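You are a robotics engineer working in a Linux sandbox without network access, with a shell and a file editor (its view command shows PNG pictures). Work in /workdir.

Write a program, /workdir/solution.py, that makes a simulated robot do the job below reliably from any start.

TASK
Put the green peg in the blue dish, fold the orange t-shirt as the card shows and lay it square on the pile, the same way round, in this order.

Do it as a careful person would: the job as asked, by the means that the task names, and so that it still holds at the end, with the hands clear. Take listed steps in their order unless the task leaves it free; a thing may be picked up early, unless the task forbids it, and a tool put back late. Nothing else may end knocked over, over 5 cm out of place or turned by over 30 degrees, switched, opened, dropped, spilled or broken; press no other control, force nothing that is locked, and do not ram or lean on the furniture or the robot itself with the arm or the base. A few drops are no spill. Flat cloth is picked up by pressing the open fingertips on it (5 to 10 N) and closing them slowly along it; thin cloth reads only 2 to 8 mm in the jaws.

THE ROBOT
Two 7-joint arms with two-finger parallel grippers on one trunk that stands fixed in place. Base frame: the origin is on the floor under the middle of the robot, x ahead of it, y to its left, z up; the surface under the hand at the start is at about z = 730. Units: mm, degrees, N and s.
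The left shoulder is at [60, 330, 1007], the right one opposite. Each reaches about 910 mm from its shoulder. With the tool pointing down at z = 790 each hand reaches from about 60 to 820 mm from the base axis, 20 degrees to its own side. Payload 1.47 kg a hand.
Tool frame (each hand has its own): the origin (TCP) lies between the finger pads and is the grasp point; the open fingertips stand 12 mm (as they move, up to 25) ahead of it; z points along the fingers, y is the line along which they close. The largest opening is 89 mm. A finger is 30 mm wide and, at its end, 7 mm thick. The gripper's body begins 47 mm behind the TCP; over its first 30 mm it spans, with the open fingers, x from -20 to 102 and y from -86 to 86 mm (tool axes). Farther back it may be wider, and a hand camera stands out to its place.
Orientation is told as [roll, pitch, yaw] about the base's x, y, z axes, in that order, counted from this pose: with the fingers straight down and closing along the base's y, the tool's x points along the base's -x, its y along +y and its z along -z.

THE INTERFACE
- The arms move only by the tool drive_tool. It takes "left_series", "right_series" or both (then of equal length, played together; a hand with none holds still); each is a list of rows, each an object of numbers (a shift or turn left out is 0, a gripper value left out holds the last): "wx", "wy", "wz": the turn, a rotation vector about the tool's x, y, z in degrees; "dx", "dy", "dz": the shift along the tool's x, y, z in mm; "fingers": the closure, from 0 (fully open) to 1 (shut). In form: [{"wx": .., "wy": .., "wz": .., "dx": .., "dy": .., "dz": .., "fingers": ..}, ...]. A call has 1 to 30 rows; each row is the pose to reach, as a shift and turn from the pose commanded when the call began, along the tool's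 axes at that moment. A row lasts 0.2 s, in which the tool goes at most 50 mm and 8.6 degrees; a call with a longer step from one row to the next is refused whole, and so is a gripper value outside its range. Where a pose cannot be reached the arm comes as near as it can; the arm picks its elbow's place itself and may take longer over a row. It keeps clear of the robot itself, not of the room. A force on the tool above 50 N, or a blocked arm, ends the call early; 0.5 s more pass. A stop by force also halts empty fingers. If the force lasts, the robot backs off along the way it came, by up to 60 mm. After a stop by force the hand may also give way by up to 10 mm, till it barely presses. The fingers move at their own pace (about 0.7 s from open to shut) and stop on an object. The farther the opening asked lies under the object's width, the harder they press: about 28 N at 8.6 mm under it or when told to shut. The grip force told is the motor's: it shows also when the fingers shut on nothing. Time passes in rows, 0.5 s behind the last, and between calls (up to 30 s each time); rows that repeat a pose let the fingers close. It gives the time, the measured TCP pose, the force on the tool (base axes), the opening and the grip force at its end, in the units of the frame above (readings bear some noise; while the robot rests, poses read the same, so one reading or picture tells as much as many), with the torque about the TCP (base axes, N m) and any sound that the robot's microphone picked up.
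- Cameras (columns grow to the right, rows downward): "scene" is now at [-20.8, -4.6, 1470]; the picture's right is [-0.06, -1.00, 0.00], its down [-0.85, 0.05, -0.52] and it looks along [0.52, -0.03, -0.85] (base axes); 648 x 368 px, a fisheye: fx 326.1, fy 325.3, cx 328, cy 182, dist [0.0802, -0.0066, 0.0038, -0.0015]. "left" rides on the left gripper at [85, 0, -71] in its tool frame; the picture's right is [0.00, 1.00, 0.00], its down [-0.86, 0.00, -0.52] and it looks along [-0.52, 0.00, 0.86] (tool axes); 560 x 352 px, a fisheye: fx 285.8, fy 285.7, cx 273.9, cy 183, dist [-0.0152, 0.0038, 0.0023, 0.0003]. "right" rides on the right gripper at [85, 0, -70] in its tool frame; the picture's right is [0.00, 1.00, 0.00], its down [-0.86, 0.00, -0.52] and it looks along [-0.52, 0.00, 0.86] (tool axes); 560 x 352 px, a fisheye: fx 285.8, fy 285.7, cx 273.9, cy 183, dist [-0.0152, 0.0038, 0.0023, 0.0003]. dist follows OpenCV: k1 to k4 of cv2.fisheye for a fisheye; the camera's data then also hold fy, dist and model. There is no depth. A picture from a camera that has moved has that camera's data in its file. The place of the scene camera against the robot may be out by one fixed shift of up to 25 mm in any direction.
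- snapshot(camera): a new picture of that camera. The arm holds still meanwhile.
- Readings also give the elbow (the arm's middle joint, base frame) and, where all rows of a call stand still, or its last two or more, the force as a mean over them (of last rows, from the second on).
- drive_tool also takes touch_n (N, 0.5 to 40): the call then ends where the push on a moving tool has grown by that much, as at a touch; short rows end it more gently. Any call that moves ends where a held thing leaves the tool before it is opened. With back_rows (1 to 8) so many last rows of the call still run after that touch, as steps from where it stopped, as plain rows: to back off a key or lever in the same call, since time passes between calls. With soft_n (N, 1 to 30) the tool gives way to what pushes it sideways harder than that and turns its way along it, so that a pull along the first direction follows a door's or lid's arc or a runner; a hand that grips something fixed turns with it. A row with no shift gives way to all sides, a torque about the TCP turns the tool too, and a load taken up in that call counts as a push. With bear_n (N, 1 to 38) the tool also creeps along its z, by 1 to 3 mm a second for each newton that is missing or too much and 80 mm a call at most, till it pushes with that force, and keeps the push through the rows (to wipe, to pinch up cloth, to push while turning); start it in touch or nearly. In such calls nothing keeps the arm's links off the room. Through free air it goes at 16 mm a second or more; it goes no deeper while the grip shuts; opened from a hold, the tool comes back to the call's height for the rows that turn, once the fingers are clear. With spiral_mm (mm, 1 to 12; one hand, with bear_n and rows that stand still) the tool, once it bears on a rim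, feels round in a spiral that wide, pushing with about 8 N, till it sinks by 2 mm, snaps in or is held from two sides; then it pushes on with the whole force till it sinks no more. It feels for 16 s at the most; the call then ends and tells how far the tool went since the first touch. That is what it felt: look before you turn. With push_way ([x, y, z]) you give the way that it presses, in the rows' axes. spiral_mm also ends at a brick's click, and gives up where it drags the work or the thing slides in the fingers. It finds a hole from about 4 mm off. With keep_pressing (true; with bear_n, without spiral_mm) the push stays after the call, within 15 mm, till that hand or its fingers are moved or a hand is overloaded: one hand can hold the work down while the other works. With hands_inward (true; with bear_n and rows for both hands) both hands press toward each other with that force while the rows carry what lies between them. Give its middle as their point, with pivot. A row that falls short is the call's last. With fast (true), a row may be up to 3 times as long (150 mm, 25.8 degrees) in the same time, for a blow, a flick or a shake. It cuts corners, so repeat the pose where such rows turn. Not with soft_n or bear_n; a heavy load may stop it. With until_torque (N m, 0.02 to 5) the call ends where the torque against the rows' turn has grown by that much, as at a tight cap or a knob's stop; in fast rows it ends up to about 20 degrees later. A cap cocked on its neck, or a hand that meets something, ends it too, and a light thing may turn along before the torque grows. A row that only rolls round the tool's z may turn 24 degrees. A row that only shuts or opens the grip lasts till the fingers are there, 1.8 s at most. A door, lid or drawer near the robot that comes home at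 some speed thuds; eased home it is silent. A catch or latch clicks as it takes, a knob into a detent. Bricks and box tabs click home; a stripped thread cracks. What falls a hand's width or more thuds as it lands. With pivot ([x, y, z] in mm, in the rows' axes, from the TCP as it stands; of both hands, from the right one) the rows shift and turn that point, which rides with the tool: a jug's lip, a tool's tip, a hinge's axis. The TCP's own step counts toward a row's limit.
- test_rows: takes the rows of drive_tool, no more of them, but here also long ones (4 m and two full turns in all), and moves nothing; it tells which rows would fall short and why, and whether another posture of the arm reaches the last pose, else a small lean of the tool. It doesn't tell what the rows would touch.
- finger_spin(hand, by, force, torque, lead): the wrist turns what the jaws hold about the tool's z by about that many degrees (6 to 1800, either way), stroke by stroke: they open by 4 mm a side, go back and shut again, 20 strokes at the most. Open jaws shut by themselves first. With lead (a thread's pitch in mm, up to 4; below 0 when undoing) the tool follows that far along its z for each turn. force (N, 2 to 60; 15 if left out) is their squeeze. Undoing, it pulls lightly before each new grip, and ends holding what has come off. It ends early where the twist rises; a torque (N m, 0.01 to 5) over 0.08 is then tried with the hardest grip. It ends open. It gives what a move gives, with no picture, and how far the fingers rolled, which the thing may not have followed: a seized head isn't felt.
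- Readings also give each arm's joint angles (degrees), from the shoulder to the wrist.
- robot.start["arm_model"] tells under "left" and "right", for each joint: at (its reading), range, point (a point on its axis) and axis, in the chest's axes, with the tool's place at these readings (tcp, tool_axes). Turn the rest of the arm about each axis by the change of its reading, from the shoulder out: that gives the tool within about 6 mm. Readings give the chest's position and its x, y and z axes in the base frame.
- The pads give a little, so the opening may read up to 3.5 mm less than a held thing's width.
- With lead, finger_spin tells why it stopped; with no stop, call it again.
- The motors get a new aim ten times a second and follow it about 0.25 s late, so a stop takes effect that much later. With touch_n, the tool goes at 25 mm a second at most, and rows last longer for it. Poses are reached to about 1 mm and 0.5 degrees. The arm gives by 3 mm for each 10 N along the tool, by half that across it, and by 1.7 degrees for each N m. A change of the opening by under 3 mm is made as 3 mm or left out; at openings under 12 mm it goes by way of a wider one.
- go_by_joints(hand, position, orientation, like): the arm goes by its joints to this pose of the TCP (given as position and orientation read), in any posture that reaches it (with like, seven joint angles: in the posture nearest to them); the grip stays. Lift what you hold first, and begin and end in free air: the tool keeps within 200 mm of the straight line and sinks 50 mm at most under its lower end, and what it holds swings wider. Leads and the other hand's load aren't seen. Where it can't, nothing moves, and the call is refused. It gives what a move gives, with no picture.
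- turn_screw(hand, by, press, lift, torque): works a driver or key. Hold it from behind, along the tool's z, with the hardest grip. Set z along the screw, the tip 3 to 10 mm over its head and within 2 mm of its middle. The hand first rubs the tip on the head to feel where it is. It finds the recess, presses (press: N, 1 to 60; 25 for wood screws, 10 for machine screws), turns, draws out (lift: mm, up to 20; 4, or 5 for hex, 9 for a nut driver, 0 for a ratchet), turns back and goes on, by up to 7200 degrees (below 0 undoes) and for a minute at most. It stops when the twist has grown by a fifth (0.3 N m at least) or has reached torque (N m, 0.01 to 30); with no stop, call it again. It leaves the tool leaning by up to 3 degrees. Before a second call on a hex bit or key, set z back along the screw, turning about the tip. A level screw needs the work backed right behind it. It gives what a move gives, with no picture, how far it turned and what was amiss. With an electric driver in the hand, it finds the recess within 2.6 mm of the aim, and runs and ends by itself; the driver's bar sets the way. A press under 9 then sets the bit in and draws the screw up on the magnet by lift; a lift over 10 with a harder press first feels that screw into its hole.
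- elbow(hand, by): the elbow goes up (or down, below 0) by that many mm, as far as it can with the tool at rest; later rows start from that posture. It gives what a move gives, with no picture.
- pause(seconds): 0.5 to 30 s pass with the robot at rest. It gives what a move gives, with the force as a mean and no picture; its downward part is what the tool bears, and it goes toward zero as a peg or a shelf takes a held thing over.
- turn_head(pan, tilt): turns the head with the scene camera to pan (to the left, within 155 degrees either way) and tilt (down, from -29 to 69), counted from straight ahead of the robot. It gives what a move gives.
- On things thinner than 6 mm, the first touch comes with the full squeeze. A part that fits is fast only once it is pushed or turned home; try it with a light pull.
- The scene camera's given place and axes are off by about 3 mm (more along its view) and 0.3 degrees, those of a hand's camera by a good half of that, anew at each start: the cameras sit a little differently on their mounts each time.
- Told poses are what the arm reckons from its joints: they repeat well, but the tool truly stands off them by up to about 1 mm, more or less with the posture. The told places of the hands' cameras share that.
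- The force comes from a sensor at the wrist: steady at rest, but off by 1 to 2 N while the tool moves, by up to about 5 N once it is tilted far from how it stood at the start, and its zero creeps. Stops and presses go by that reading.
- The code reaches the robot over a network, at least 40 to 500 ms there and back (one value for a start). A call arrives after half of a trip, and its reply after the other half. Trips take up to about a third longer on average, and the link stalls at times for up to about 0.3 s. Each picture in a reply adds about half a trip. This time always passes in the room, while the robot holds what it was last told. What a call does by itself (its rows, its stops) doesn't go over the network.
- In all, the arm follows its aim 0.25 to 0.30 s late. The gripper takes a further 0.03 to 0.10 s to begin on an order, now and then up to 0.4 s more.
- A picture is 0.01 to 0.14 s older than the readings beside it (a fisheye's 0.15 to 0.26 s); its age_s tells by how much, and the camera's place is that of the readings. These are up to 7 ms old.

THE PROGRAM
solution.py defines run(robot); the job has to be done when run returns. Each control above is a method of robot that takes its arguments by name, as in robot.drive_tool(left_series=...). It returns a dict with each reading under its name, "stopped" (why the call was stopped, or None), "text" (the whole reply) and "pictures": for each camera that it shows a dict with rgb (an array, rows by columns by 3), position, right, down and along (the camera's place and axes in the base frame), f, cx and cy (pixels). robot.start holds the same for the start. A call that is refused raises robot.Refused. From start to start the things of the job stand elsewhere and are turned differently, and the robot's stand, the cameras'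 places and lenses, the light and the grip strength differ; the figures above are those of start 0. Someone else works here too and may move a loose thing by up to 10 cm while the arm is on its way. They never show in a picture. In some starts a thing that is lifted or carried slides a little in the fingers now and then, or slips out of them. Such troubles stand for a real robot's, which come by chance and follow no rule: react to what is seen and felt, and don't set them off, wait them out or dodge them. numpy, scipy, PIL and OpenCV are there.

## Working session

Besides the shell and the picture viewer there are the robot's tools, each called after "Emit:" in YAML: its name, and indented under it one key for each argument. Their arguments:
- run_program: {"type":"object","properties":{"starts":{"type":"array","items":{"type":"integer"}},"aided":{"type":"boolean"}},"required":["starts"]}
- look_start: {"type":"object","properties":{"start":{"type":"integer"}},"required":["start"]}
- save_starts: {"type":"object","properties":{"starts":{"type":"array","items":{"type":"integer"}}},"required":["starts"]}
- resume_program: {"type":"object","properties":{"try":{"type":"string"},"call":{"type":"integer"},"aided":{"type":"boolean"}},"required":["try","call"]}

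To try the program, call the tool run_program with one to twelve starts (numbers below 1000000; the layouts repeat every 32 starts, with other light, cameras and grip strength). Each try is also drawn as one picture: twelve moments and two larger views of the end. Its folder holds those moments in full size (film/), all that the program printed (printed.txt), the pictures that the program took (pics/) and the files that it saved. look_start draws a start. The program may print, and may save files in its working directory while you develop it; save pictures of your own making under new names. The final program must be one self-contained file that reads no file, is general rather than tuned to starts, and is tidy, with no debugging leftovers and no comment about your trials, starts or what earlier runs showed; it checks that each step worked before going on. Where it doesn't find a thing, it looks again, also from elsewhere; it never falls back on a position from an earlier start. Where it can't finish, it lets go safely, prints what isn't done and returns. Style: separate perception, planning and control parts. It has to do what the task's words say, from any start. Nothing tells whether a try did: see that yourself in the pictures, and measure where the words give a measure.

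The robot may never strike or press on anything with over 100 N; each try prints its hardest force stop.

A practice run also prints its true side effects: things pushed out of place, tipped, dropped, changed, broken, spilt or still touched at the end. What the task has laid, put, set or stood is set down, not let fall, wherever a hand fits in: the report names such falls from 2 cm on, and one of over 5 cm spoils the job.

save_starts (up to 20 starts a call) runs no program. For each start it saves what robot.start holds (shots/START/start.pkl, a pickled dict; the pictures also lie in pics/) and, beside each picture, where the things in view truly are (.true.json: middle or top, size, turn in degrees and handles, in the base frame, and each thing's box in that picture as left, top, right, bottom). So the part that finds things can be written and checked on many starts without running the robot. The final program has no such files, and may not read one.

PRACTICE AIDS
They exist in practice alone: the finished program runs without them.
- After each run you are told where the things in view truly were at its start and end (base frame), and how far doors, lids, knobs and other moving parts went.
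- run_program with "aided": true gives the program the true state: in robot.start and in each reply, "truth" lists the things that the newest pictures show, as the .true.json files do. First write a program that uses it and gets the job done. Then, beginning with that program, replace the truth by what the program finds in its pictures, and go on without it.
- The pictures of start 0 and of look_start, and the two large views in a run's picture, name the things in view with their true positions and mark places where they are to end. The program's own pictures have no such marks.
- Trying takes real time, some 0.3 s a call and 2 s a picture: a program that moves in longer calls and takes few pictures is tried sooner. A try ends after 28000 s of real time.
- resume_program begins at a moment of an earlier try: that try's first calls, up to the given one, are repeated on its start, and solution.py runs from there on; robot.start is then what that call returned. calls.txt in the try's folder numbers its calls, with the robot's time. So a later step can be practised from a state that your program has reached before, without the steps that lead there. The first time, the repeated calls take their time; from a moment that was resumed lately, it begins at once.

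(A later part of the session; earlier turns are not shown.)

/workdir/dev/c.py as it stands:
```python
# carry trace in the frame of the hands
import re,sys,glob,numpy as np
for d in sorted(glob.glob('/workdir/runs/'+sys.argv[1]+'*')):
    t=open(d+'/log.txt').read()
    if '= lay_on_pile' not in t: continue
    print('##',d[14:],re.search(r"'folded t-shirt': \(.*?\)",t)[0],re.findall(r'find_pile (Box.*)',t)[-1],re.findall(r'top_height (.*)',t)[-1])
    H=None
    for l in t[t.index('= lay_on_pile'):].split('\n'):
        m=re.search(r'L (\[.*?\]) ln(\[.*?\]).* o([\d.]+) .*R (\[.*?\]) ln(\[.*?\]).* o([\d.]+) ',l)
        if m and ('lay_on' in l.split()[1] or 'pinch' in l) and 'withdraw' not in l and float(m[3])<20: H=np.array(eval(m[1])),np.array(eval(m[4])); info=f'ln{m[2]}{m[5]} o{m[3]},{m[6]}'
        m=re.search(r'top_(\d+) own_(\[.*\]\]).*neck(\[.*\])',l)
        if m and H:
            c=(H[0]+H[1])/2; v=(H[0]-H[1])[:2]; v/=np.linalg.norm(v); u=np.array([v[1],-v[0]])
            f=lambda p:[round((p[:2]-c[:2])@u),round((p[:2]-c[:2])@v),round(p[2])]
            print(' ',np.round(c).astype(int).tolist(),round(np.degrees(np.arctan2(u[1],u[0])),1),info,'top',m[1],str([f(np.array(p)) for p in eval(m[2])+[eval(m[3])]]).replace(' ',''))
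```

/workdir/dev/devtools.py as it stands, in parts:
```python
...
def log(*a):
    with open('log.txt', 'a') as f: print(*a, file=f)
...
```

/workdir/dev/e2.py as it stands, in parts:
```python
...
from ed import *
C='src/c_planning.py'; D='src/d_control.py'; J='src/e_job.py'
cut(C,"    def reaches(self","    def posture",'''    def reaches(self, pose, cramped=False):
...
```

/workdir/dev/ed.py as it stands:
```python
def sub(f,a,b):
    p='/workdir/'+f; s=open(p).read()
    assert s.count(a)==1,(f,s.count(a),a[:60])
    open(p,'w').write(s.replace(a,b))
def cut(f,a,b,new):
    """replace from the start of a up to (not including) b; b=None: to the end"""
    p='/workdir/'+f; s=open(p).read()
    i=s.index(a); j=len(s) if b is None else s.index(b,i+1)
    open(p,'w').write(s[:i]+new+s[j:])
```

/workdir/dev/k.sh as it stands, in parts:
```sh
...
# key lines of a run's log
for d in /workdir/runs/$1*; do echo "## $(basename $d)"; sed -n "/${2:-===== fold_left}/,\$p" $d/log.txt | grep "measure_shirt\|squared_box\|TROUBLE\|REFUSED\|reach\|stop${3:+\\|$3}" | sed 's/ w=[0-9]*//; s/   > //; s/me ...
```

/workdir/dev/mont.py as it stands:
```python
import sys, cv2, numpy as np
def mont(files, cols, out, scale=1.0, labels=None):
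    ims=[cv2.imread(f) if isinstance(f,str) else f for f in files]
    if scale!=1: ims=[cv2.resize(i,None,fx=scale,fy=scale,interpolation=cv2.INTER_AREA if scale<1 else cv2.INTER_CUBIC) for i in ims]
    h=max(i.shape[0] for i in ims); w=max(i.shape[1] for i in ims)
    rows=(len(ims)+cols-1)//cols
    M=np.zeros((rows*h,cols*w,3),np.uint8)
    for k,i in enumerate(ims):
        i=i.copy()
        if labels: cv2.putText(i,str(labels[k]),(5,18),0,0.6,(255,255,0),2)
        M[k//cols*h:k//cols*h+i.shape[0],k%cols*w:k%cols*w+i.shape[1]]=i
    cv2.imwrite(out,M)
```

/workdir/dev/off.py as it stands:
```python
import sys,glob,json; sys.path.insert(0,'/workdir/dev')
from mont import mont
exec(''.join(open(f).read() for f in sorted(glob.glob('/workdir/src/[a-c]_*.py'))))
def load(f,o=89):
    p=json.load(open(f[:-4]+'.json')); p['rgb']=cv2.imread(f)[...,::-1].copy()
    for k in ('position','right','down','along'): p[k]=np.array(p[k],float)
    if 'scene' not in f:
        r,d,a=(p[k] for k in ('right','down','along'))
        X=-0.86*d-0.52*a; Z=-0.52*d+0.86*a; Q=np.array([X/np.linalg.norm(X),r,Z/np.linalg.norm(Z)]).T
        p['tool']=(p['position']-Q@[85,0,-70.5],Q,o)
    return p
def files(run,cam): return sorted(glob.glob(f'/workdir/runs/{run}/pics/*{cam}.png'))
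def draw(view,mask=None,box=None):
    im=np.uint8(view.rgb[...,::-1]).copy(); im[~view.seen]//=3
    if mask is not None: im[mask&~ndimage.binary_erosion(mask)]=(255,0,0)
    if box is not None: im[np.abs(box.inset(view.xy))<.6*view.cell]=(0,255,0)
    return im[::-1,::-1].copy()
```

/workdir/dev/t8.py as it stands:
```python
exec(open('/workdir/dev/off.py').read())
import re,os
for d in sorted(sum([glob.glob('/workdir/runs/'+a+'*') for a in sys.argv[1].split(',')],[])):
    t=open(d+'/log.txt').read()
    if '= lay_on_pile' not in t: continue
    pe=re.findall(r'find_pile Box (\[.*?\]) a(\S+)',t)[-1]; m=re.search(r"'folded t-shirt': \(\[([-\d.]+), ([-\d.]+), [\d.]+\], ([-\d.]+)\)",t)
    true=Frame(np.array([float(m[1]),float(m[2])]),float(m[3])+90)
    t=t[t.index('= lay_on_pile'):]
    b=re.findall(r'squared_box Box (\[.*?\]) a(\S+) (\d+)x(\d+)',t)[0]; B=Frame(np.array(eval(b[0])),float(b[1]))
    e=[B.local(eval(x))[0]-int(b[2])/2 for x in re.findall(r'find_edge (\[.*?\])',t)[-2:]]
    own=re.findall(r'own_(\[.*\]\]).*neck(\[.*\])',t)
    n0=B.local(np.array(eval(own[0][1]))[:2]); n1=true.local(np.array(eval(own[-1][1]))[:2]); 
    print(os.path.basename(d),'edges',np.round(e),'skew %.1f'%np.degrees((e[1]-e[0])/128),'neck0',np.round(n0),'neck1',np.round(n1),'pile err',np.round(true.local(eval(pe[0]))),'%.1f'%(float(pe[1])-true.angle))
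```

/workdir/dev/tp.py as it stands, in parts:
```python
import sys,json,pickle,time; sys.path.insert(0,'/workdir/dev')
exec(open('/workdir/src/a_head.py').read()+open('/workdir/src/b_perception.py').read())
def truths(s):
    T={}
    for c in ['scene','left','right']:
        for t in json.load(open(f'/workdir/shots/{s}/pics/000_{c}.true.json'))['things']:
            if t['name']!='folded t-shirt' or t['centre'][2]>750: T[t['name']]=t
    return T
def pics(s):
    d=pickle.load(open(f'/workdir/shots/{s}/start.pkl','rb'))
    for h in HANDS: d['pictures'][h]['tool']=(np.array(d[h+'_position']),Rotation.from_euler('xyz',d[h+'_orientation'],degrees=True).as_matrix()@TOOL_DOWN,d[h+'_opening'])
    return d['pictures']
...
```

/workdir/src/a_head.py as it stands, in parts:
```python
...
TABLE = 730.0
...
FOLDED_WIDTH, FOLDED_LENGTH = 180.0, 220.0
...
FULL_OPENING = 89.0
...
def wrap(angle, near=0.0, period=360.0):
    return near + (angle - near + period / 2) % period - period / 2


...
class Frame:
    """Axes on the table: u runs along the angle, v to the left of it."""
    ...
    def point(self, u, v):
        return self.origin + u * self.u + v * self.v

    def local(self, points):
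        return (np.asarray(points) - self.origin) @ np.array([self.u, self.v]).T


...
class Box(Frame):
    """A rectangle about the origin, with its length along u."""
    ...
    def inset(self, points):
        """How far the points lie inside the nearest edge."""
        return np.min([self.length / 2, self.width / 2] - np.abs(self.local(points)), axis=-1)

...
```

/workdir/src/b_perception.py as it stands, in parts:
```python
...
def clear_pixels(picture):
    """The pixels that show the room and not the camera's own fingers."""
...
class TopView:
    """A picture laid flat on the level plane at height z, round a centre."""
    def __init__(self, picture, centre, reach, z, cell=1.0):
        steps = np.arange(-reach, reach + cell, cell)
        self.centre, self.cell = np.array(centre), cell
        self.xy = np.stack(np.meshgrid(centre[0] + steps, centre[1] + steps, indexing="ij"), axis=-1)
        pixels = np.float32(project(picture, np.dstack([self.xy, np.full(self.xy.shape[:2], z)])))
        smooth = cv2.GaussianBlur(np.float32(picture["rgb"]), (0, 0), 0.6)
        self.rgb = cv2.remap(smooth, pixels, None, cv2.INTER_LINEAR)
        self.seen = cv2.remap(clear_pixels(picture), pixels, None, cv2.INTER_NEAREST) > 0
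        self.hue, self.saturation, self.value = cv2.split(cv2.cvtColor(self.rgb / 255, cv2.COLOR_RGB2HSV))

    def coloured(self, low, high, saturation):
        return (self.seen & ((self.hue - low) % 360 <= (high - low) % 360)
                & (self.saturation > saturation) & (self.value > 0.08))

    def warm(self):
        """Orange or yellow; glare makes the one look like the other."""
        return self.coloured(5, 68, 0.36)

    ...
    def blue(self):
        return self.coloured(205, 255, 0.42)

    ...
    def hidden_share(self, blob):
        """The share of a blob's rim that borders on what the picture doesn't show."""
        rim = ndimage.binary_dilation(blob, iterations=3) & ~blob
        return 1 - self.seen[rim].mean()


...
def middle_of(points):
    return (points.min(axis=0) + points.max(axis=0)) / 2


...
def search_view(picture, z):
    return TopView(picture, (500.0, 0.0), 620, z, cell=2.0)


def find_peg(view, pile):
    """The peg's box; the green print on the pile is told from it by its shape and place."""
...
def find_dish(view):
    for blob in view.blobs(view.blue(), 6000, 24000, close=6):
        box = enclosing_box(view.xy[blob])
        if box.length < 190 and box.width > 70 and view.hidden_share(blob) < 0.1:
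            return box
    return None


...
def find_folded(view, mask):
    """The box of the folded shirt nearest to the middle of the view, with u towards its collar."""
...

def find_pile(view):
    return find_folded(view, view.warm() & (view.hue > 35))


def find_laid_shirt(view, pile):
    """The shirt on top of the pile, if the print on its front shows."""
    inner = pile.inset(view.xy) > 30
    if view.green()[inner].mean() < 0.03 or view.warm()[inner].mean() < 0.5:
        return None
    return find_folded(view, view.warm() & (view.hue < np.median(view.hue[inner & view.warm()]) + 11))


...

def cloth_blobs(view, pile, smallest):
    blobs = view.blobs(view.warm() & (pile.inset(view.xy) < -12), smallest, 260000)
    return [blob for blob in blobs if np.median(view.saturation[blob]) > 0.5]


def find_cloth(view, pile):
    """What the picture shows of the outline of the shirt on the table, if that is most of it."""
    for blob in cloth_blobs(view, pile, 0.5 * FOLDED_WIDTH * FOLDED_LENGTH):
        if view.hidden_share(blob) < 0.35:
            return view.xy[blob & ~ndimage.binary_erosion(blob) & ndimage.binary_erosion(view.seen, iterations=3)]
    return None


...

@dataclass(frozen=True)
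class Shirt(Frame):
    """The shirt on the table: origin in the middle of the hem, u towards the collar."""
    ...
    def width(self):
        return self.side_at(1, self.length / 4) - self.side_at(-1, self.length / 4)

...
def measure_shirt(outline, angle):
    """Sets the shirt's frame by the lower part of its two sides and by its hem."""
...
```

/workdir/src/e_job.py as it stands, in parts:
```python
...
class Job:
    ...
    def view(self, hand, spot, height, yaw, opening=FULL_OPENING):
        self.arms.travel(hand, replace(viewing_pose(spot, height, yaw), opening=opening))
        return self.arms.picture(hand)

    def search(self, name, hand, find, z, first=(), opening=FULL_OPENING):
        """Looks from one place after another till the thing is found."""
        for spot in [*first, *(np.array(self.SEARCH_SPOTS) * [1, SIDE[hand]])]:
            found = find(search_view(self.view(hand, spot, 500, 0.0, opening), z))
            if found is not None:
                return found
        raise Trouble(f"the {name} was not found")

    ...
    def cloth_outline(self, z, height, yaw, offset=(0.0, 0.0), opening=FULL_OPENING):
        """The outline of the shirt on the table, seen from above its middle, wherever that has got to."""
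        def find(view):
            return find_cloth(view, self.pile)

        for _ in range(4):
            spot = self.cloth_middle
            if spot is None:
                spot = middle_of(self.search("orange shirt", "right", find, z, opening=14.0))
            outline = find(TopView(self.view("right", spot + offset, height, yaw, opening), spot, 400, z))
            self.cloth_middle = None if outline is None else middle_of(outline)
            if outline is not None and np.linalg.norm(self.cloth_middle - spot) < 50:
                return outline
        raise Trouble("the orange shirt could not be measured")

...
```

```bash
cd /workdir && python3 - <<'E'
exec(open('dev/ed.py').read())
f='src/b_perception.py'
cut(f,"def find_pile(view):","def find_laid_shirt",'''def find_pile(view):
    """The pile's top shirt is the yellowest warm thing of some size, whatever the light makes of it."""
    hues = np.sort(view.hue[view.warm()])[::-1][:int(FOLDED_WIDTH * FOLDED_LENGTH / 3 / view.cell ** 2)]
    return find_folded(view, view.warm() & (view.hue > max(30, hues[-1] - 12))) if len(hues) else None


''')
sub(f,"self.coloured(205, 255, 0.42)","self.coloured(205, 255, 0.34)")
sub(f,"        self.seen = cv2.remap(clear_pixels(picture), pixels, None, cv2.INTER_NEAREST) > 0\n","        self.seen = cv2.remap(clear_pixels(picture), pixels, None, cv2.INTER_NEAREST) > 0\n        self.seen &= np.pad(np.ones((len(steps) - 6,) * 2, bool), 3)\n")
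cut(f,"def cloth_blobs","def find_cloth",'''def cloth_blobs(view, pile, smallest):
    """Warm pieces beside the pile, the deepest in colour first: wood and tiles are paler than the shirt."""
    blobs = view.blobs(view.warm() & (pile.inset(view.xy) < -12), smallest, 260000)
    depths = [np.median(view.saturation[blob]) for blob in blobs]
    return [blobs[k] for k in np.argsort(depths)[::-1] if depths[k] > 0.44]


''')
E
cat > dev/t11.py <<'E'
import sys; __name__='x'; exec(open('/workdir/dev/tp.py').read())
import glob
E={k:[] for k in ('pile','peg','dish','cloth')}; miss=[]
for s in sorted(int(d.split('/')[-1]) for d in glob.glob('/workdir/shots/*')):
    T=truths(s); P=pics(s); tp=T['folded t-shirt']; tpile=Box(np.array(tp['centre'][:2]),tp['yaw']+90,229,189)
    def rec(k,b,c,a,per=180):
        if b is None: miss.append((s,k)); return
        E[k].append([s,*(b.origin-c[:2]),wrap(b.angle-a,period=per),b.length,getattr(b,'width') if k!='cloth' else b.width()])
    rec('pile',find_pile(search_view(P['left'],767)),tp['centre'],tp['yaw']+90,360)
    rec('peg',find_peg(search_view(P['left'],740),tpile),T['green peg']['centre'],T['green peg']['yaw'])
    rec('dish',find_dish(search_view(P['left'],752)),T['kid dish']['top'],90)
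    o=find_cloth(search_view(P['right'],733),tpile)
    rec('cloth',None if o is None else measure_shirt(o,0),np.mean(T['orange t-shirt']['own_corners'][:2],0),0)
np.set_printoptions(precision=1,suppress=True,linewidth=200)
for k,v in E.items(): v=np.array(v); print(k,len(v),'min',v[:,1:].min(0),'max',v[:,1:].max(0))
print(miss)
E
python3 dev/t11.py; python3 - <<'E'
exec(open('/workdir/dev/off.py').read())
import re
for d in sorted(glob.glob('/workdir/runs/01[56]*')):
    t=open(d+'/log.txt').read(); m=re.search(r"'folded t-shirt': \(\[([-\d.]+), ([-\d.]+), [\d.]+\], ([-\d.]+)\)",t); true=Box(np.array([float(m[1]),float(m[2])]),float(m[3])+90,229,189)
    L=sorted(glob.glob(d+'/pics/*left.png')); a=find_pile(search_view(load(L[1]),770)); b=find_pile(TopView(load(L[3]),true.origin,240,762))
    n=[]
    for f in sorted(glob.glob(d+'/pics/*right.png'))[1:]:
        p=load(f,14)
        if p['position'][2]>1200:
            v=search_view(p,734); n.append([round(float(np.median(v.saturation[x])),2) for x in cloth_blobs(v,true,20000) if v.hidden_share(x)<.35])
    print(d[14:],a is not None,np.round(true.local(b.origin)),round(b.angle-true.angle,1),round(b.length),round(b.width),n)
E
```

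```text
015_start0 True [ 1. -3.] 1.4 224 181 [[0.44], [0.69], [0.75, 0.44], [0.75]]
015_start11 True [-2. -0.] 0.7 220 177 [[0.72], [0.72], [0.72]]
015_start16 True [-1. -2.] 1.5 223 180 [[0.74], [0.75], [0.75]]
015_start6 True [-2. -1.] 1.0 223 180 [[0.75], [0.72], [0.72]]
016_start1 True [ 1. -0.] 0.6 221 178 [[], [], [0.74, 0.46], [0.77, 0.44], [0.75], [0.75]]
016_start10 True [-1. -2.] 1.7 223 179 [[], [], [0.72], [0.72], [0.72], [0.71]]
016_start2 True [-1. -1.] 0.6 222 179 [[], [], [0.75], [0.76, 0.44], [0.75], [0.75]]
016_start3 True [-3.  0.] 1.1 223 179 [[0.71], [0.69], [0.7]]
016_start4 True [ 1. -2.] 1.3 225 182 [[0.75, 0.45], [0.76, 0.44], [0.76, 0.44]]
016_start5 True [-3. -1.] 1.3 221 179 [[0.74], [0.73], [0.73]]
016_start8 True [0. 3.] 0.8 220 177 [[0.47], [0.46, 0.45], [0.75, 0.45], [0.77, 0.45], [0.76], [0.75, 0.45]]
016_start9 True [-1. -0.] 1.3 223 180 [[0.77, 0.44], [0.76, 0.44], [0.77, 0.45]]Traceback (most recent call last):
  File "/workdir/dev/t11.py", line 13, in <module>
    rec('cloth',None if o is None else measure_shirt(o,0),np.mean(T['orange t-shirt']['own_corners'][:2],0),0)
    ~~~^^^^^^^^^^^^^^^^^^^^^^^^^^^^^^^^^^^^^^^^^^^^^^^^^^^^^^^^^^^^^^^^^^^^^^^^^^^^^^^^^^^^^^^^^^^^^^^^^^^^^^^
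  File "/workdir/dev/t11.py", line 8, in rec
    E[k].append([s,*(b.origin-c[:2]),wrap(b.angle-a,period=per),b.length,getattr(b,'width') if k!='cloth' else b.width()])
                                                                                                               ~~~~~~~^^
  File "<string>", line 328, in width
  File "<string>", line 325, in side_at
  File "<string>", line 322, in side_line
  File "<string>", line 175, in edge_line
x.Trouble: an edge of the cloth is not in view
```

```bash
cd /workdir && python3 - <<'E'
exec(open('dev/ed.py').read())
f='src/b_perception.py'
cut(f,"def cloth_blobs","@dataclass(frozen=True)\nclass Shirt",'''def cloth_blob(view, pile, smallest):
    """The warm piece beside the pile that is deepest in colour: wood and tiles are paler than the shirt."""
    blobs = view.blobs(view.warm() & (pile.inset(view.xy) < -12), smallest, 260000)
    depths = [np.median(view.saturation[blob]) for blob in blobs]
    return blobs[int(np.argmax(depths))] if max(depths, default=0) > 0.48 else None


def find_cloth(view, pile, hidden=0.35):
    """What the picture shows of the outline of the shirt on the table, unless more than that share is hidden."""
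    blob = cloth_blob(view, pile, 0.5 * FOLDED_WIDTH * FOLDED_LENGTH)
    if blob is None or view.hidden_share(blob) > hidden:
        return None
    return view.xy[blob & ~ndimage.binary_erosion(blob) & ndimage.binary_erosion(view.seen, iterations=3)]


def find_edge(picture, pile, place, inward):
    """The point of the cloth's edge that a finger coming inward at this place meets first."""
    view, frame = TopView(picture, place, 60, TABLE + 3), Frame(place, inward)
    blob = cloth_blob(view, pile, 500)
    if blob is None:
        return None
    local = frame.local(view.xy[blob])
    local = local[np.abs(local[:, 1]) < 10]
    return frame.point(np.percentile(local[:, 0], 0.5), 0) if len(local) > 100 else None


''')
f='src/e_job.py'
cut(f,"        def find(view):\n            return find_cloth","            self.cloth_middle = None if",'''        for _ in range(4):
            spot = self.cloth_middle
            if spot is None:
                spot = middle_of(self.search("orange shirt", "right", lambda view: find_cloth(view, self.pile, 0.7), z))
            picture = self.view("right", spot + offset, height, yaw, opening)
            outline = find_cloth(TopView(picture, spot, 400, z), self.pile)
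''')
sub(f,"find, z, first=(), opening=FULL_OPENING):","find, z, first=()):")
sub(f,"self.view(hand, spot, 500, 0.0, opening), z)","self.view(hand, spot, 500, 0.0), z)")
sub('dev/t11.py',"find_cloth(search_view(P['right'],733),tpile)","find_cloth(search_view(P['right'],733),tpile,.7)")
sub('dev/t11.py',"    rec('cloth',None if o is None else measure_shirt(o,0),np.mean(T['orange t-shirt']['own_corners'][:2],0),0)","    rec('cloth',None if o is None else Box(middle_of(o),0,*np.ptp(o,axis=0)),T['orange t-shirt']['centre'],0)")
sub('dev/t11.py',"getattr(b,'width') if k!='cloth' else b.width()","b.width")
E
python3 dev/t11.py; python3 dev/build.py dev/x1.py
# make the dev analysis tools follow the new step names
sed -i 's/===== fold_left}/===== fold_sides}/' dev/k.sh; sed -i "s/'lay_on' in l.split()\[1\]/'carry_p' in l.split()[1]/" dev/c.py
```

```text
pile 19 min [ -9.   -4.6  -0.  213.5 172.8] max [ -1.4   0.9   1.2 218.8 177.1]
peg 22 min [-3.4 -4.2 -1.  72.  24. ] max [ 5.7  1.5  0.8 85.9 30.1]
dish 39 min [-11.  -5.   0. 128. 108.] max [ -1.   2.   0. 134. 126.]
cloth 40 min [-12.  -7.   0. 300. 478.] max [ 66.   6.   0. 450. 522.]
[(1, 'peg'), (3, 'peg'), (4, 'pile'), (4, 'peg'), (5, 'pile'), (5, 'peg'), (6, 'pile'), (9, 'pile'), (9, 'peg'), (12, 'pile'), (12, 'peg'), (13, 'pile'), (13, 'peg'), (16, 'pile'), (16, 'peg'), (17, 'pile'), (17, 'peg'), (32, 'pile'), (32, 'peg'), (33, 'pile'), (33, 'peg'), (34, 'pile'), (35, 'pile'), (35, 'peg'), (36, 'pile'), (36, 'peg'), (37, 'pile'), (37, 'peg'), (38, 'pile'), (39, 'pile'), (40, 'pile'), (41, 'pile'), (41, 'peg'), (43, 'pile'), (43, 'peg'), (44, 'peg'), (50, 'pile'), (50, 'peg'), (50, 'dish'), (51, 'pile')]
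1055 lines
```

Emit:
run_program:
  starts: [4,8,33,15]
  aided: true

```text
start 4: the program ran to its end; ended at 341 s after 206 calls; force stops 0; side effects: none; picture: runs/018_start4/film.png
truly, at the start (base frame, mm): green peg middle [317.0, 24.0, 738.0], turned 13.0 degrees; kid dish top [677.0, 125.0, 735.0], turned -90.0 degrees; orange t-shirt middle [486.0, -215.0, 732.0], its own corners (two of the hem, then the upper outer ends) [[255.0, -382.0, 732.0], [255.0, -49.0, 732.0], [601.0, 37.0, 733.0], [601.0, -467.0, 733.0]], the middle of its top edge [689.0, -215.0, 732.0], 100% lying open; blue dish middle [677.0, 125.0, 744.0], turned -90.0 degrees; folded t-shirt middle [401.0, 199.0, 761.0], turned -76.0 degrees; folded t-shirt middle [403.0, 197.0, 740.0], turned -78.0 degrees; felt pen middle [761.0, 271.0, 737.0], turned 86.0 degrees; folding card middle [803.0, -304.0, 845.0], turned -89.0 degrees; teal mailer right lid wing middle [517.0, 412.0, 731.0], turned to 0.0 degrees (shut 90.0, open 0.0); felt pen cap middle [817.0, 267.0, 737.0], turned 86.0 degrees; teal mailer right inner wall middle [356.0, 327.0, 731.0], turned to -0.0 degrees (shut 90.0, open 0.0); teal mailer right back ear middle [436.0, 403.0, 731.0], turned to 0.0 degrees (shut 90.0, open 0.0); teal mailer right wall top middle [356.0, 359.0, 731.0], turned to -0.0 degrees (shut 90.0, open 0.0); teal mailer right outer wall middle [356.0, 392.0, 731.0], turned to -0.0 degrees (shut 90.0, open 0.0); teal mailer tuck flap middle [592.0, 505.0, 731.0], turned to -0.0 degrees (shut 90.0, open 0.0); teal mailer lid middle [516.0, 505.0, 731.0], turned to -0.0 degrees (shut 90.0, open 0.0)
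truly, at the end (base frame, mm): green peg middle [680.0, 129.0, 743.0], turned 90.0 degrees; kid dish top [677.0, 125.0, 735.0], turned -90.0 degrees; orange t-shirt middle [392.0, 197.0, 783.0], its own corners (two of the hem, then the upper outer ends) [[478.0, 285.0, 778.0], [509.0, 182.0, 778.0], [404.0, 264.0, 788.0], [432.0, 145.0, 781.0]], the middle of its top edge [491.0, 247.0, 777.0], 27% lying open; teal mailer middle [356.0, 505.0, 731.0], turned -90.0 degrees; teal mailer right outer wall middle [356.0, 392.0, 731.0], turned to -0.0 degrees (shut 90.0, open 0.0); teal mailer front wall middle [275.0, 505.0, 731.0], turned to 0.0 degrees (shut 90.0, open 0.0); teal mailer right front ear middle [276.0, 403.0, 731.0], turned to -0.0 degrees (shut 90.0, open 0.0); teal mailer right wall top middle [356.0, 359.0, 731.0], turned to -0.0 degrees (shut 90.0, open 0.0); teal mailer right back ear middle [436.0, 403.0, 731.0], turned to 0.0 degrees (shut 90.0, open 0.0); teal mailer back wall middle [437.0, 505.0, 731.0], turned to -0.0 degrees (shut 90.0, open 0.0); teal mailer right inner wall middle [356.0, 327.0, 731.0], turned to -0.0 degrees (shut 90.0, open 0.0); teal mailer left outer wall middle [356.0, 618.0, 731.0], turned to -0.0 degrees (shut 90.0, open 0.0); teal mailer left back ear middle [436.0, 607.0, 731.0], turned to 0.0 degrees (shut 90.0, open 0.0); teal mailer right lid wing middle [517.0, 412.0, 731.0], turned to 0.0 degrees (shut 90.0, open 0.0); teal mailer lid middle [516.0, 505.0, 731.0], turned to -0.0 degrees (shut 90.0, open 0.0); teal mailer left inner wall middle [356.0, 683.0, 731.0], turned to -0.0 degrees (shut 90.0, open 0.0)
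truly, parts that move: teal mailer right lid wing turns from 90 (shut) to 0 (open) degrees: 0 at the start, 0 to 0 on the way, 0 at the end; teal mailer right inner wall turns from 90 (shut) to 0 (open) degrees: -0 at the start, -0 to -0 on the way, -0 at the end; teal mailer right back ear turns from 90 (shut) to 0 (open) degrees: 0 at the start, 0 to 0 on the way, 0 at the end; teal mailer right wall top turns from 90 (shut) to 0 (open) degrees: -0 at the start, -0 to -0 on the way, -0 at the end; teal mailer right outer wall turns from 90 (shut) to 0 (open) degrees: -0 at the start, -0 to -0 on the way, -0 at the end; teal mailer tuck flap turns from 90 (shut) to 0 (open) degrees: -0 at the start, -0 to -0 on the way, -0 at the end; teal mailer lid turns from 90 (shut) to 0 (open) degrees: -0 at the start, -0 to -0 on the way, -0 at the end; teal mailer right front ear turns from 90 (shut) to 0 (open) degrees: -0 at the start, -0 to -0 on the way, -0 at the end
Done: the peg is in the dish and the folded shirt lies on the pile.

start 8: the program ran to its end; ended at 357 s after 209 calls; force stops 0; side effects: none; picture: runs/018_start8/film.png
truly, at the start (base frame, mm): green peg middle [442.0, 103.0, 738.0], turned -24.0 degrees; kid dish top [727.0, 225.0, 735.0], turned -90.0 degrees; orange t-shirt middle [536.0, -115.0, 732.0], its own corners (two of the hem, then the upper outer ends) [[305.0, -282.0, 732.0], [305.0, 51.0, 732.0], [651.0, 137.0, 733.0], [651.0, -367.0, 733.0]], the middle of its top edge [739.0, -115.0, 732.0], 100% lying open; folded t-shirt middle [464.0, 288.0, 761.0], turned -95.0 degrees; folded t-shirt middle [462.0, 275.0, 740.0], turned -98.0 degrees; teal mailer right inner wall middle [406.0, 427.0, 731.0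], turned to -0.0 degrees (shut 90.0, open 0.0); folding card middle [867.0, -202.0, 845.0], turned -90.0 degrees; blue dish middle [727.0, 225.0, 744.0], turned -90.0 degrees; teal mailer right wall top middle [406.0, 459.0, 731.0], turned to -0.0 degrees (shut 90.0, open 0.0); teal mailer right outer wall middle [406.0, 492.0, 731.0], turned to -0.0 degrees (shut 90.0, open 0.0)
truly, at the end (base frame, mm): green peg middle [729.0, 226.0, 743.0], turned 90.0 degrees; kid dish top [727.0, 225.0, 735.0], turned -90.0 degrees; orange t-shirt middle [456.0, 292.0, 784.0], its own corners (two of the hem, then the upper outer ends) [[570.0, 334.0, 777.0], [556.0, 243.0, 780.0], [496.0, 348.0, 785.0], [466.0, 240.0, 781.0]], the middle of its top edge [566.0, 281.0, 777.0], 26% lying open; teal mailer back wall middle [487.0, 605.0, 731.0], turned to -0.0 degrees (shut 90.0, open 0.0); teal mailer right back ear middle [486.0, 503.0, 731.0], turned to 0.0 degrees (shut 90.0, open 0.0); teal mailer middle [406.0, 605.0, 731.0], turned -90.0 degrees; teal mailer right lid wing middle [567.0, 512.0, 731.0], turned to 0.0 degrees (shut 90.0, open 0.0); teal mailer lid middle [566.0, 605.0, 731.0], turned to -0.0 degrees (shut 90.0, open 0.0); teal mailer right outer wall middle [406.0, 492.0, 731.0], turned to -0.0 degrees (shut 90.0, open 0.0); teal mailer right wall top middle [406.0, 459.0, 731.0], turned to -0.0 degrees (shut 90.0, open 0.0); teal mailer left back ear middle [486.0, 707.0, 731.0], turned to 0.0 degrees (shut 90.0, open 0.0); teal mailer right inner wall middle [406.0, 427.0, 731.0], turned to -0.0 degrees (shut 90.0, open 0.0); teal mailer left lid wing middle [567.0, 698.0, 731.0], turned to 0.0 degrees (shut 90.0, open 0.0); teal mailer front wall middle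 [325.0, 605.0, 731.0], turned to 0.0 degrees (shut 90.0, open 0.0); teal mailer tuck flap middle [642.0, 605.0, 731.0], turned to -0.0 degrees (shut 90.0, open 0.0); teal mailer right front ear middle [326.0, 503.0, 731.0], turned to -0.0 degrees (shut 90.0, open 0.0)
truly, parts that move: teal mailer right inner wall turns from 90 (shut) to 0 (open) degrees: -0 at the start, -0 to -0 on the way, -0 at the end; teal mailer right wall top turns from 90 (shut) to 0 (open) degrees: -0 at the start, -0 to -0 on the way, -0 at the end; teal mailer right outer wall turns from 90 (shut) to 0 (open) degrees: -0 at the start, -0 to -0 on the way, -0 at the end; teal mailer right back ear turns from 90 (shut) to 0 (open) degrees: 0 at the start, 0 to 0 on the way, 0 at the end; teal mailer right lid wing turns from 90 (shut) to 0 (open) degrees: 0 at the start, 0 to 0 on the way, 0 at the end; teal mailer right front ear turns from 90 (shut) to 0 (open) degrees: -0 at the start, -0 to -0 on the way, -0 at the end; teal mailer back wall turns from 90 (shut) to 0 (open) degrees: -0 at the start, -0 to -0 on the way, -0 at the end; teal mailer lid turns from 90 (shut) to 0 (open) degrees: -0 at the start, -0 to -0 on the way, -0 at the end
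Done: the peg is in the dish and the folded shirt lies on the pile.

start 33: the program ran to its end; ended at 372 s after 209 calls; force stops 0; side effects: none; picture: runs/018_start33/film.png
truly, at the start (base frame, mm): green peg middle [323.0, 105.0, 738.0], turned -3.0 degrees; kid dish top [727.0, 225.0, 735.0], turned -90.0 degrees; orange t-shirt middle [536.0, -115.0, 732.0], its own corners (two of the hem, then the upper outer ends) [[304.0, -282.0, 732.0], [305.0, 51.0, 732.0], [651.0, 137.0, 733.0], [651.0, -368.0, 733.0]], the middle of its top edge [739.0, -115.0, 732.0], 100% lying open; folded t-shirt middle [465.0, 264.0, 761.0], turned -105.0 degrees; folded t-shirt middle [461.0, 256.0, 740.0], turned -108.0 degrees; teal mailer right inner wall middle [406.0, 427.0, 731.0], turned to -0.0 degrees (shut 90.0, open 0.0); teal mailer right wall top middle [406.0, 459.0, 731.0], turned to -0.0 degrees (shut 90.0, open 0.0); blue dish middle [727.0, 225.0, 744.0], turned -90.0 degrees; teal mailer right outer wall middle [406.0, 492.0, 731.0], turned to -0.0 degrees (shut 90.0, open 0.0); teal mailer right back ear middle [486.0, 502.0, 731.0], turned to 0.0 degrees (shut 90.0, open 0.0); teal mailer right lid wing middle [567.0, 511.0, 731.0], turned to 0.0 degrees (shut 90.0, open 0.0); teal mailer right front ear middle [327.0, 503.0, 731.0], turned to -0.0 degrees (shut 90.0, open 0.0); folding card middle [861.0, -223.0, 845.0], turned -89.0 degrees; felt pen middle [811.0, 371.0, 737.0], turned 86.0 degrees
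truly, at the end (base frame, mm): green peg middle [730.0, 228.0, 743.0], turned 90.0 degrees; kid dish top [727.0, 225.0, 735.0], turned -90.0 degrees; orange t-shirt middle [463.0, 262.0, 783.0], its own corners (two of the hem, then the upper outer ends) [[581.0, 300.0, 780.0], [551.0, 188.0, 780.0], [509.0, 302.0, 784.0], [475.0, 215.0, 788.0]], the middle of its top edge [570.0, 236.0, 775.0], 28% lying open; teal mailer right lid wing middle [567.0, 511.0, 731.0], turned to 0.0 degrees (shut 90.0, open 0.0); teal mailer right back ear middle [486.0, 502.0, 731.0], turned to 0.0 degrees (shut 90.0, open 0.0); teal mailer lid middle [567.0, 605.0, 731.0], turned to -0.0 degrees (shut 90.0, open 0.0); teal mailer back wall middle [487.0, 605.0, 731.0], turned to -0.0 degrees (shut 90.0, open 0.0); teal mailer right outer wall middle [406.0, 492.0, 731.0], turned to -0.0 degrees (shut 90.0, open 0.0); teal mailer tuck flap middle [642.0, 605.0, 731.0], turned to -0.0 degrees (shut 90.0, open 0.0); teal mailer right wall top middle [406.0, 459.0, 731.0], turned to -0.0 degrees (shut 90.0, open 0.0); teal mailer middle [406.0, 605.0, 731.0], turned -90.0 degrees; teal mailer right inner wall middle [406.0, 427.0, 731.0], turned to -0.0 degrees (shut 90.0, open 0.0); teal mailer left lid wing middle [567.0, 698.0, 731.0], turned to 0.0 degrees (shut 90.0, open 0.0); teal mailer left back ear middle [486.0, 707.0, 731.0], turned to 0.0 degrees (shut 90.0, open 0.0); teal mailer right front ear middle [327.0, 503.0, 731.0], turned to -0.0 degrees (shut 90.0, open 0.0); teal mailer front wall middle [325.0, 605.0, 731.0], turned to 0.0 degrees (shut 90.0, open 0.0)
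truly, parts that move: teal mailer right inner wall turns from 90 (shut) to 0 (open) degrees: -0 at the start, -0 to -0 on the way, -0 at the end; teal mailer right wall top turns from 90 (shut) to 0 (open) degrees: -0 at the start, -0 to -0 on the way, -0 at the end; teal mailer right outer wall turns from 90 (shut) to 0 (open) degrees: -0 at the start, -0 to -0 on the way, -0 at the end; teal mailer right back ear turns from 90 (shut) to 0 (open) degrees: 0 at the start, 0 to 0 on the way, 0 at the end; teal mailer right lid wing turns from 90 (shut) to 0 (open) degrees: 0 at the start, 0 to 0 on the way, 0 at the end; teal mailer right front ear turns from 90 (shut) to 0 (open) degrees: -0 at the start, -0 to -0 on the way, -0 at the end; teal mailer back wall turns from 90 (shut) to 0 (open) degrees: -0 at the start, -0 to -0 on the way, -0 at the end; teal mailer lid turns from 90 (shut) to 0 (open) degrees: -0 at the start, -0 to -0 on the way, -0 at the end
Done: the peg is in the dish and the folded shirt lies on the pile.

start 15: the program ran to its end; ended at 369 s after 209 calls; force stops 0; side effects: none; picture: runs/018_start15/film.png
truly, at the start (base frame, mm): green peg middle [446.0, 104.0, 738.0], turned 24.0 degrees; kid dish top [727.0, 225.0, 735.0], turned -90.0 degrees; orange t-shirt middle [536.0, -115.0, 732.0], its own corners (two of the hem, then the upper outer ends) [[304.0, -282.0, 732.0], [305.0, 51.0, 732.0], [651.0, 137.0, 733.0], [651.0, -368.0, 733.0]], the middle of its top edge [739.0, -115.0, 732.0], 100% lying open; folded t-shirt middle [513.0, 279.0, 761.0], turned -68.0 degrees; folded t-shirt middle [515.0, 272.0, 740.0], turned -71.0 degrees; teal mailer right inner wall middle [406.0, 427.0, 731.0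], turned to -0.0 degrees (shut 90.0, open 0.0); teal mailer right wall top middle [406.0, 459.0, 731.0], turned to -0.0 degrees (shut 90.0, open 0.0); teal mailer right outer wall middle [406.0, 492.0, 731.0], turned to -0.0 degrees (shut 90.0, open 0.0); teal mailer right front ear middle [327.0, 503.0, 731.0], turned to -0.0 degrees (shut 90.0, open 0.0); teal mailer right back ear middle [486.0, 502.0, 731.0], turned to 0.0 degrees (shut 90.0, open 0.0); blue dish middle [727.0, 225.0, 744.0], turned -90.0 degrees
truly, at the end (base frame, mm): green peg middle [728.0, 224.0, 743.0], turned 89.0 degrees; kid dish top [727.0, 225.0, 735.0], turned -90.0 degrees; orange t-shirt middle [502.0, 273.0, 784.0], its own corners (two of the hem, then the upper outer ends) [[584.0, 347.0, 783.0], [624.0, 262.0, 780.0], [513.0, 335.0, 791.0], [545.0, 237.0, 787.0]], the middle of its top edge [607.0, 314.0, 780.0], 27% lying open; teal mailer right outer wall middle [406.0, 492.0, 731.0], turned to -0.0 degrees (shut 90.0, open 0.0); teal mailer right wall top middle [406.0, 459.0, 731.0], turned to -0.0 degrees (shut 90.0, open 0.0); teal mailer right back ear middle [486.0, 502.0, 731.0], turned to 0.0 degrees (shut 90.0, open 0.0); teal mailer middle [406.0, 605.0, 731.0], turned -90.0 degrees; teal mailer right front ear middle [327.0, 503.0, 731.0], turned to -0.0 degrees (shut 90.0, open 0.0); teal mailer right inner wall middle [406.0, 427.0, 731.0], turned to -0.0 degrees (shut 90.0, open 0.0); teal mailer back wall middle [487.0, 605.0, 731.0], turned to -0.0 degrees (shut 90.0, open 0.0); teal mailer front wall middle [325.0, 605.0, 731.0], turned to 0.0 degrees (shut 90.0, open 0.0); teal mailer right lid wing middle [567.0, 511.0, 731.0], turned to 0.0 degrees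 (shut 90.0, open 0.0); teal mailer lid middle [567.0, 605.0, 731.0], turned to -0.0 degrees (shut 90.0, open 0.0); teal mailer left outer wall middle [406.0, 718.0, 731.0], turned to -0.0 degrees (shut 90.0, open 0.0); teal mailer left front ear middle [327.0, 707.0, 731.0], turned to -0.0 degrees (shut 90.0, open 0.0); teal mailer left wall top middle [406.0, 751.0, 731.0], turned to -0.0 degrees (shut 90.0, open 0.0)
truly, parts that move: teal mailer right inner wall turns from 90 (shut) to 0 (open) degrees: -0 at the start, -0 to -0 on the way, -0 at the end; teal mailer right wall top turns from 90 (shut) to 0 (open) degrees: -0 at the start, -0 to -0 on the way, -0 at the end; teal mailer right outer wall turns from 90 (shut) to 0 (open) degrees: -0 at the start, -0 to -0 on the way, -0 at the end; teal mailer right front ear turns from 90 (shut) to 0 (open) degrees: -0 at the start, -0 to -0 on the way, -0 at the end; teal mailer right back ear turns from 90 (shut) to 0 (open) degrees: 0 at the start, 0 to 0 on the way, 0 at the end; teal mailer right lid wing turns from 90 (shut) to 0 (open) degrees: 0 at the start, 0 to 0 on the way, 0 at the end; teal mailer back wall turns from 90 (shut) to 0 (open) degrees: -0 at the start, -0 to -0 on the way, -0 at the end; teal mailer lid turns from 90 (shut) to 0 (open) degrees: -0 at the start, -0 to -0 on the way, -0 at the end
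Done: the peg is in the dish and the folded shirt lies on the pile.
```

```bash
cd /workdir && python3 - <<'E'
import sys; __name__='x'; exec(open('/workdir/dev/tp.py').read())
import glob
out=[]
for s in sorted(int(d.split('/')[-1]) for d in glob.glob('/workdir/shots/*')):
    T=truths(s); P=pics(s); tp=T['folded t-shirt']; tpile=Box(np.array(tp['centre'][:2]),tp['yaw']+90,229,189)
    v=search_view(P['left'],767); new=find_pile(v); old=find_folded(v,v.warm()&(v.hue>35))
    hid=1-v.seen[tpile.inset(v.xy)>-6].mean()
    if new is None or old is None: out.append((s,new is not None,old is not None,round(float(hid),2)))
print(out)
E
python3 dev/f.py 018; grep -h "RAISED\|set_on_edges\|beside" runs/018*/log.txt | tr '\n' ';' | sed 's/   > set_on_edges//g; s/   > //g'; echo; python3 dev/t8.py 018; python3 dev/c.py 018 | awk 'NR%6==1||NR%6==2||NR%6==0' | cut -c1-200
```

```text
[(4, False, False, 0.74), (5, False, False, 0.05), (6, False, False, 0.43), (9, False, False, 0.12), (12, False, False, 0.69), (13, False, False, 0.76), (16, False, False, 0.56), (17, False, False, 0.03), (32, False, False, 0.1), (33, False, False, 0.07), (34, False, False, 0.18), (35, False, False, 0.05), (36, False, False, 0.12), (37, False, False, 0.07), (38, False, False, 0.38), (39, False, False, 0.13), (40, False, False, 0.12), (41, False, False, 0.43), (43, False, False, 0.1), (50, False, False, 0.25), (51, False, False, 0.08)]
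018_start4   near  +4 far  +7 left  +9 right  -3 size 231x185 wn170 wf201 off[ 5. -1.] da+3.4 out9 top806 neck[99. 25.] pk['222x179', '220x179']
018_start8   near  +8 far  +1 left  +8 right  +6 size 222x181 wn169 wf192 off[4. 5.] da+1.6 out5 top804 neck[102.   2.] pk['219x183', '218x179']
018_start15  near  -0 far  -4 left  -4 right  -7 size 225x188 wn181 wf195 off[-2. -5.] da-0.1 out2 top803 neck[100.  -3.] pk['219x183', '215x179']
018_start33  near +13 far +11 left  +7 right  -8 size 225x190 wn176 wf204 off[12. -2.] da+1.9 out8 top803 neck[109.   0.] pk['217x185', '216x184']
 l:d159,o32 r:d78,o32 ; r:d158,o31 l:d76,o33 ; l:d217,o38 r:d215,o36 ; r:d0,o37 ; l:d2,o39 r:d-2,o35 ;pile_beside_shirt Box [511.1, 278.8] a22.9 221x177 ; l:d159,o33 r:d78,o31 ; r:d157,o30 l:d75,o34 ; l:d216,o38 r:d214,o36 ; r:d0,o37 ; l:d2,o39 r:d-2,o35 ;pile_beside_shirt Box [462.5, 260.4] a-14.3 224x181 ; l:d162,o34 r:d78,o30 ; r:d163,o29 l:d80,o35 ; l:d217,o36 r:d219,o38 ; r:d0,o37 ; l:d2,o39 r:d-2,o35 ;pile_beside_shirt Box [398.8, 199.0] a15.3 223x180 ; l:d160,o33 r:d79,o31 ; r:d161,o31 l:d75,o33 ; l:d217,o36 r:d219,o38 ; r:d0,o37 ; l:d-0,o37 r:d0,o37 ;pile_beside_shirt Box [463.1, 284.9] a-4.3 222x178 ;
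018_start15 edges [-139. -170.] skew -13.5 neck0 [-181. -360.] neck1 [100.  -3.] pile err [-1. -2.] 0.8
018_start33 edges [ 98. 156.] skew 25.8 neck0 [ 125. -365.] neck1 [109.   0.] pile err [ 3. -1.] 0.7
018_start4 edges [17. 23.] skew 2.8 neck0 [ -19. -374.] neck1 [99. 25.] pile err [ 1. -1.] 1.2
018_start8 edges [ 58. 104.] skew 20.8 neck0 [  58. -413.] neck1 [102.   2.] pile err [1. 3.] 0.8
## 018_start15 'folded t-shirt': ([513.0, 279.0, 761.0], -68.0) Box [512.6, 277.0] a22.8 221x177  768.0 
  [461, -123, 987] 11.1 ln[0,0][0,0] o8.0,8.0 top 1014 [[5,34,803],[3,-55,800],[13,51,885],[3,-55,892],[23,-7,800]]
  [442, 251, 794] 23.1 ln[5,2][5,2] o8.0,8.0 top 803 [[168,33,783],[172,-61,780],[98,50,791],[89,-53,787],[176,-6,780]]
## 018_start33 'folded t-shirt': ([465.0, 264.0, 761.0], -105.0) Box [468.1, 262.4] a-14.3 224x181  762.0 
  [470, -124, 980] 13.3 ln[0,0][0,0] o7.6,7.3 top 1004 [[1,59,791],[4,-51,793],[8,46,872],[9,-47,880],[29,-5,790]]
  [396, 284, 789] -13.2 ln[5,-1][6,-1] o7.6,7.3 top 803 [[177,58,780],[173,-58,780],[106,44,784],[93,-49,788],[181,-7,775]]
## 018_start4 'folded t-shirt': ([401.0, 199.0, 761.0], -76.0) Box [402.7, 198.0] a15.2 223x180  768.0 
  [476, -185, 992] 19.6 ln[0,0][0,0] o7.2,7.2 top 1014 [[-13,52,799],[-6,-47,800],[5,57,890],[-4,-64,891],[11,14,802]]
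  [326, 181, 794] 14.8 ln[5,1][5,1] o7.2,7.2 top 806 [[173,62,778],[177,-45,778],[96,61,788],[93,-61,781],[176,22,777]]
## 018_start8 'folded t-shirt': ([464.0, 288.0, 761.0], -95.0) Box [464.8, 291.3] a-4.2 222x178  764.0 
  [475, -129, 985] 16.7 ln[0,0][0,0] o7.5,7.5 top 1011 [[-1,45,795],[0,-42,799],[8,56,882],[0,-56,898],[18,-1,797]]
  [389, 300, 790] -4.7 ln[6,0][5,-1] o7.5,7.5 top 804 [[178,49,777],[171,-43,780],[103,57,785],[82,-53,781],[178,-4,777]]
```

View /workdir/dev/m1.png

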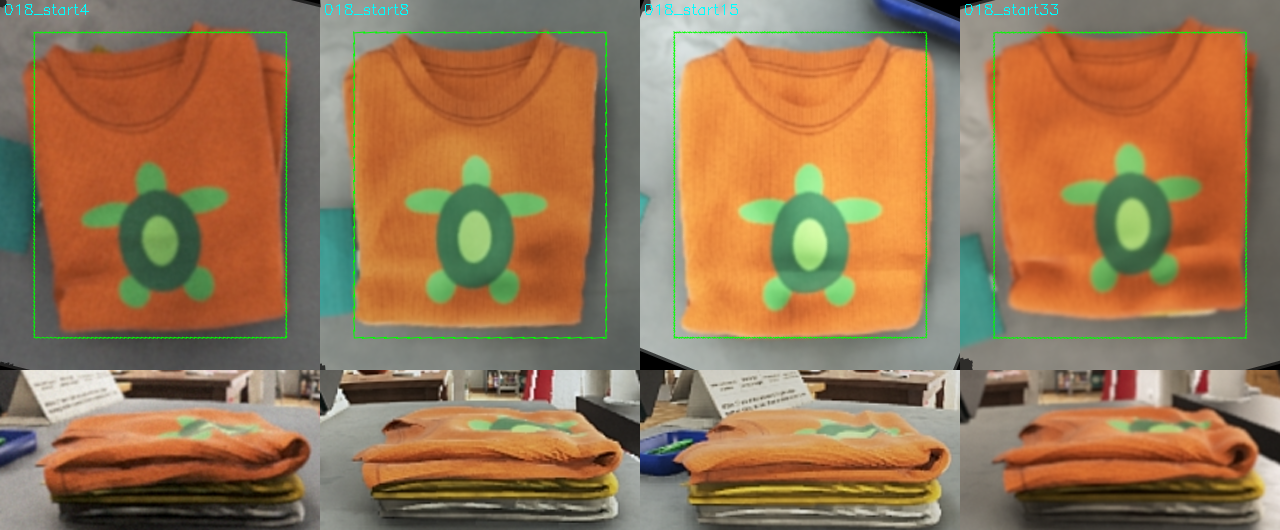

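```bash
cd /workdir && sed -n '/===== fold_in_half/,$p' runs/018_start4/log.txt | grep "snap\|> \|pinch\|=====\|draw_round" | grep -v "snap [a-z]* $" | sed 's/ w=[0-9]*//; s/J\[[^]]*\]//g; s/F\[[^]]*\]//g; s/cent\[[^]]*\]//; s/lies[0-9.]*//' | cut -c1-170 | awk '/pinch/{n++; if(n%3!=0) next} {print}' | head -48; python3 - <<'E'
exec(open('/workdir/dev/off.py').read())
tiles=[]
for run in ('018_start4','016_start4'):
    fs=sorted(glob.glob(f'/workdir/runs/{run}/pics/*right.png'))[1:]; P=[load(f) for f in fs]
    a=[p for p in P if abs(p['position'][2]-1100)<5][0]; b=[p for p in P if abs(p['position'][2]-1060)<5]
    row=[draw(TopView(a,a['position'][:2],250,738,cell=1.25))[:400,100:300]]
    for p in (b[0],b[-1]): row.append(draw(TopView(p,p['position'][:2],150,746,cell=.75))[:400,20:380])
    S=sorted(glob.glob(f'/workdir/runs/{run}/pics/*scene.png')); 
    s=cv2.imread(S[-2]); row.append(cv2.resize(s[60:260,160:360],(400,400),interpolation=cv2.INTER_CUBIC))
    tiles.append(np.hstack(row))
cv2.imwrite('/workdir/dev/m2.png',np.vstack(tiles))
E
```

```text
===== fold_in_half
   > measure_shirt Shirt [246.0, -181.9] a2.0 L451 left[92, 90]..[90, 82] right[-92, -90]..[-91, -90] tips[255, 90][328, -91] sh438 
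   > find_edge [247.7, -117.8] from [243.8, -117.9]
   > find_edge [250.1, -245.8] from [248.2, -245.9]
   > set_on_edges l:d217,o36 r:d219,o38 
124 pinch/take t=198.7 | L [278.3,-117.4,745.0] ln[7,0]  o4.8 g28  | R [282.6,-244.8,746.4] ln[7,0]  o6.8 g12 
126 snap scene  top_777 own_[[647,-198,773],[655,-144,776],[589,-232,742],[582,-116,746]]  neck[680,-181,732]
128 snap scene  top_764 own_[[696,-194,732],[690,-144,734],[589,-233,742],[581,-116,746]]  neck[680,-181,732]
===== turn_round
   > squared_box Box [585.2, -172.4] a-176.5 222x179 
   > find_edge [477.8, -179.0] from [474.7, -179.2]
   > set_on_edges r:d0,o37 
149 pinch/take t=241.3 | R [508.7,-177.2,749.6] ln[8,1]  o6.8 g8 
150 draw_round/turn_round t=248.0 | R [508.0,-343.2,748.9] ln[-8,18]  o4.5 g27 
151 draw_round/turn_round t=252.4 | R [606.0,-145.5,749.0] ln[-18,-8]  o4.0 g28 
152 draw_round/turn_round t=255.0 | R [638.7,-133.9,809.8] ln[-17,-8]  o32.0 g0 
157 snap right  top_764 own_[[419,-180,732],[438,-228,734],[510,-118,742],[551,-229,746]]  neck[437,-190,732]
   > squared_box Box [527.7, -166.3] a19.5 220x179 
===== lay_on_pile
   > squared_box Box [402.7, 198.0] a15.2 223x180 
   > find_pile Box [402.7, 198.0] a15.2 223x180 
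   > squared_box Box [527.8, -166.6] a19.5 220x179 
   > find_edge [608.5, -70.1] from [610.3, -69.5]
   > find_edge [648.1, -191.9] from [653.0, -190.2]
   > set_on_edges l:d2,o39 r:d-2,o35 
179 pinch/take t=296.5 | L [577.0,-81.5,747.9] ln[-7,-2]  o7.2 g20  | R [619.6,-202.1,749.5] ln[-8,-3]  o7.2 g24 
181 snap scene  top_1014 own_[[447,-140,799],[486,-231,800],[462,-129,890],[494,-246,891]]  neck[482,-168,802]
183 snap scene  top_1014 own_[[508,285,797],[543,189,799],[531,292,886],[553,174,891]]  neck[543,249,802]
185 snap left  top_1014 own_[[509,286,797],[543,189,799],[532,293,887],[554,174,891]]  neck[545,250,802]
   > squared_box Box [378.8, 193.6] a15.3 182x179 
   > pile_beside_shirt Box [398.8, 199.0] a15.3 223x180 
187 snap scene  top_817 own_[[478,285,778],[509,182,778],[403,264,788],[431,145,781]]  neck[491,247,777]
189 snap scene  top_806 own_[[478,285,778],[509,182,778],[404,264,788],[432,145,781]]  neck[491,247,777]
===== check_result
   > squared_box Box [405.6, 199.4] a17.4 229x183 
   > find_laid_shirt Box [405.6, 199.4] a17.4 229x183 
   > find_dish Box [679.5, 123.5] a-90.0 132x102 
   > find_peg Box [682.5, 127.5] a-89.8 82x22 
```

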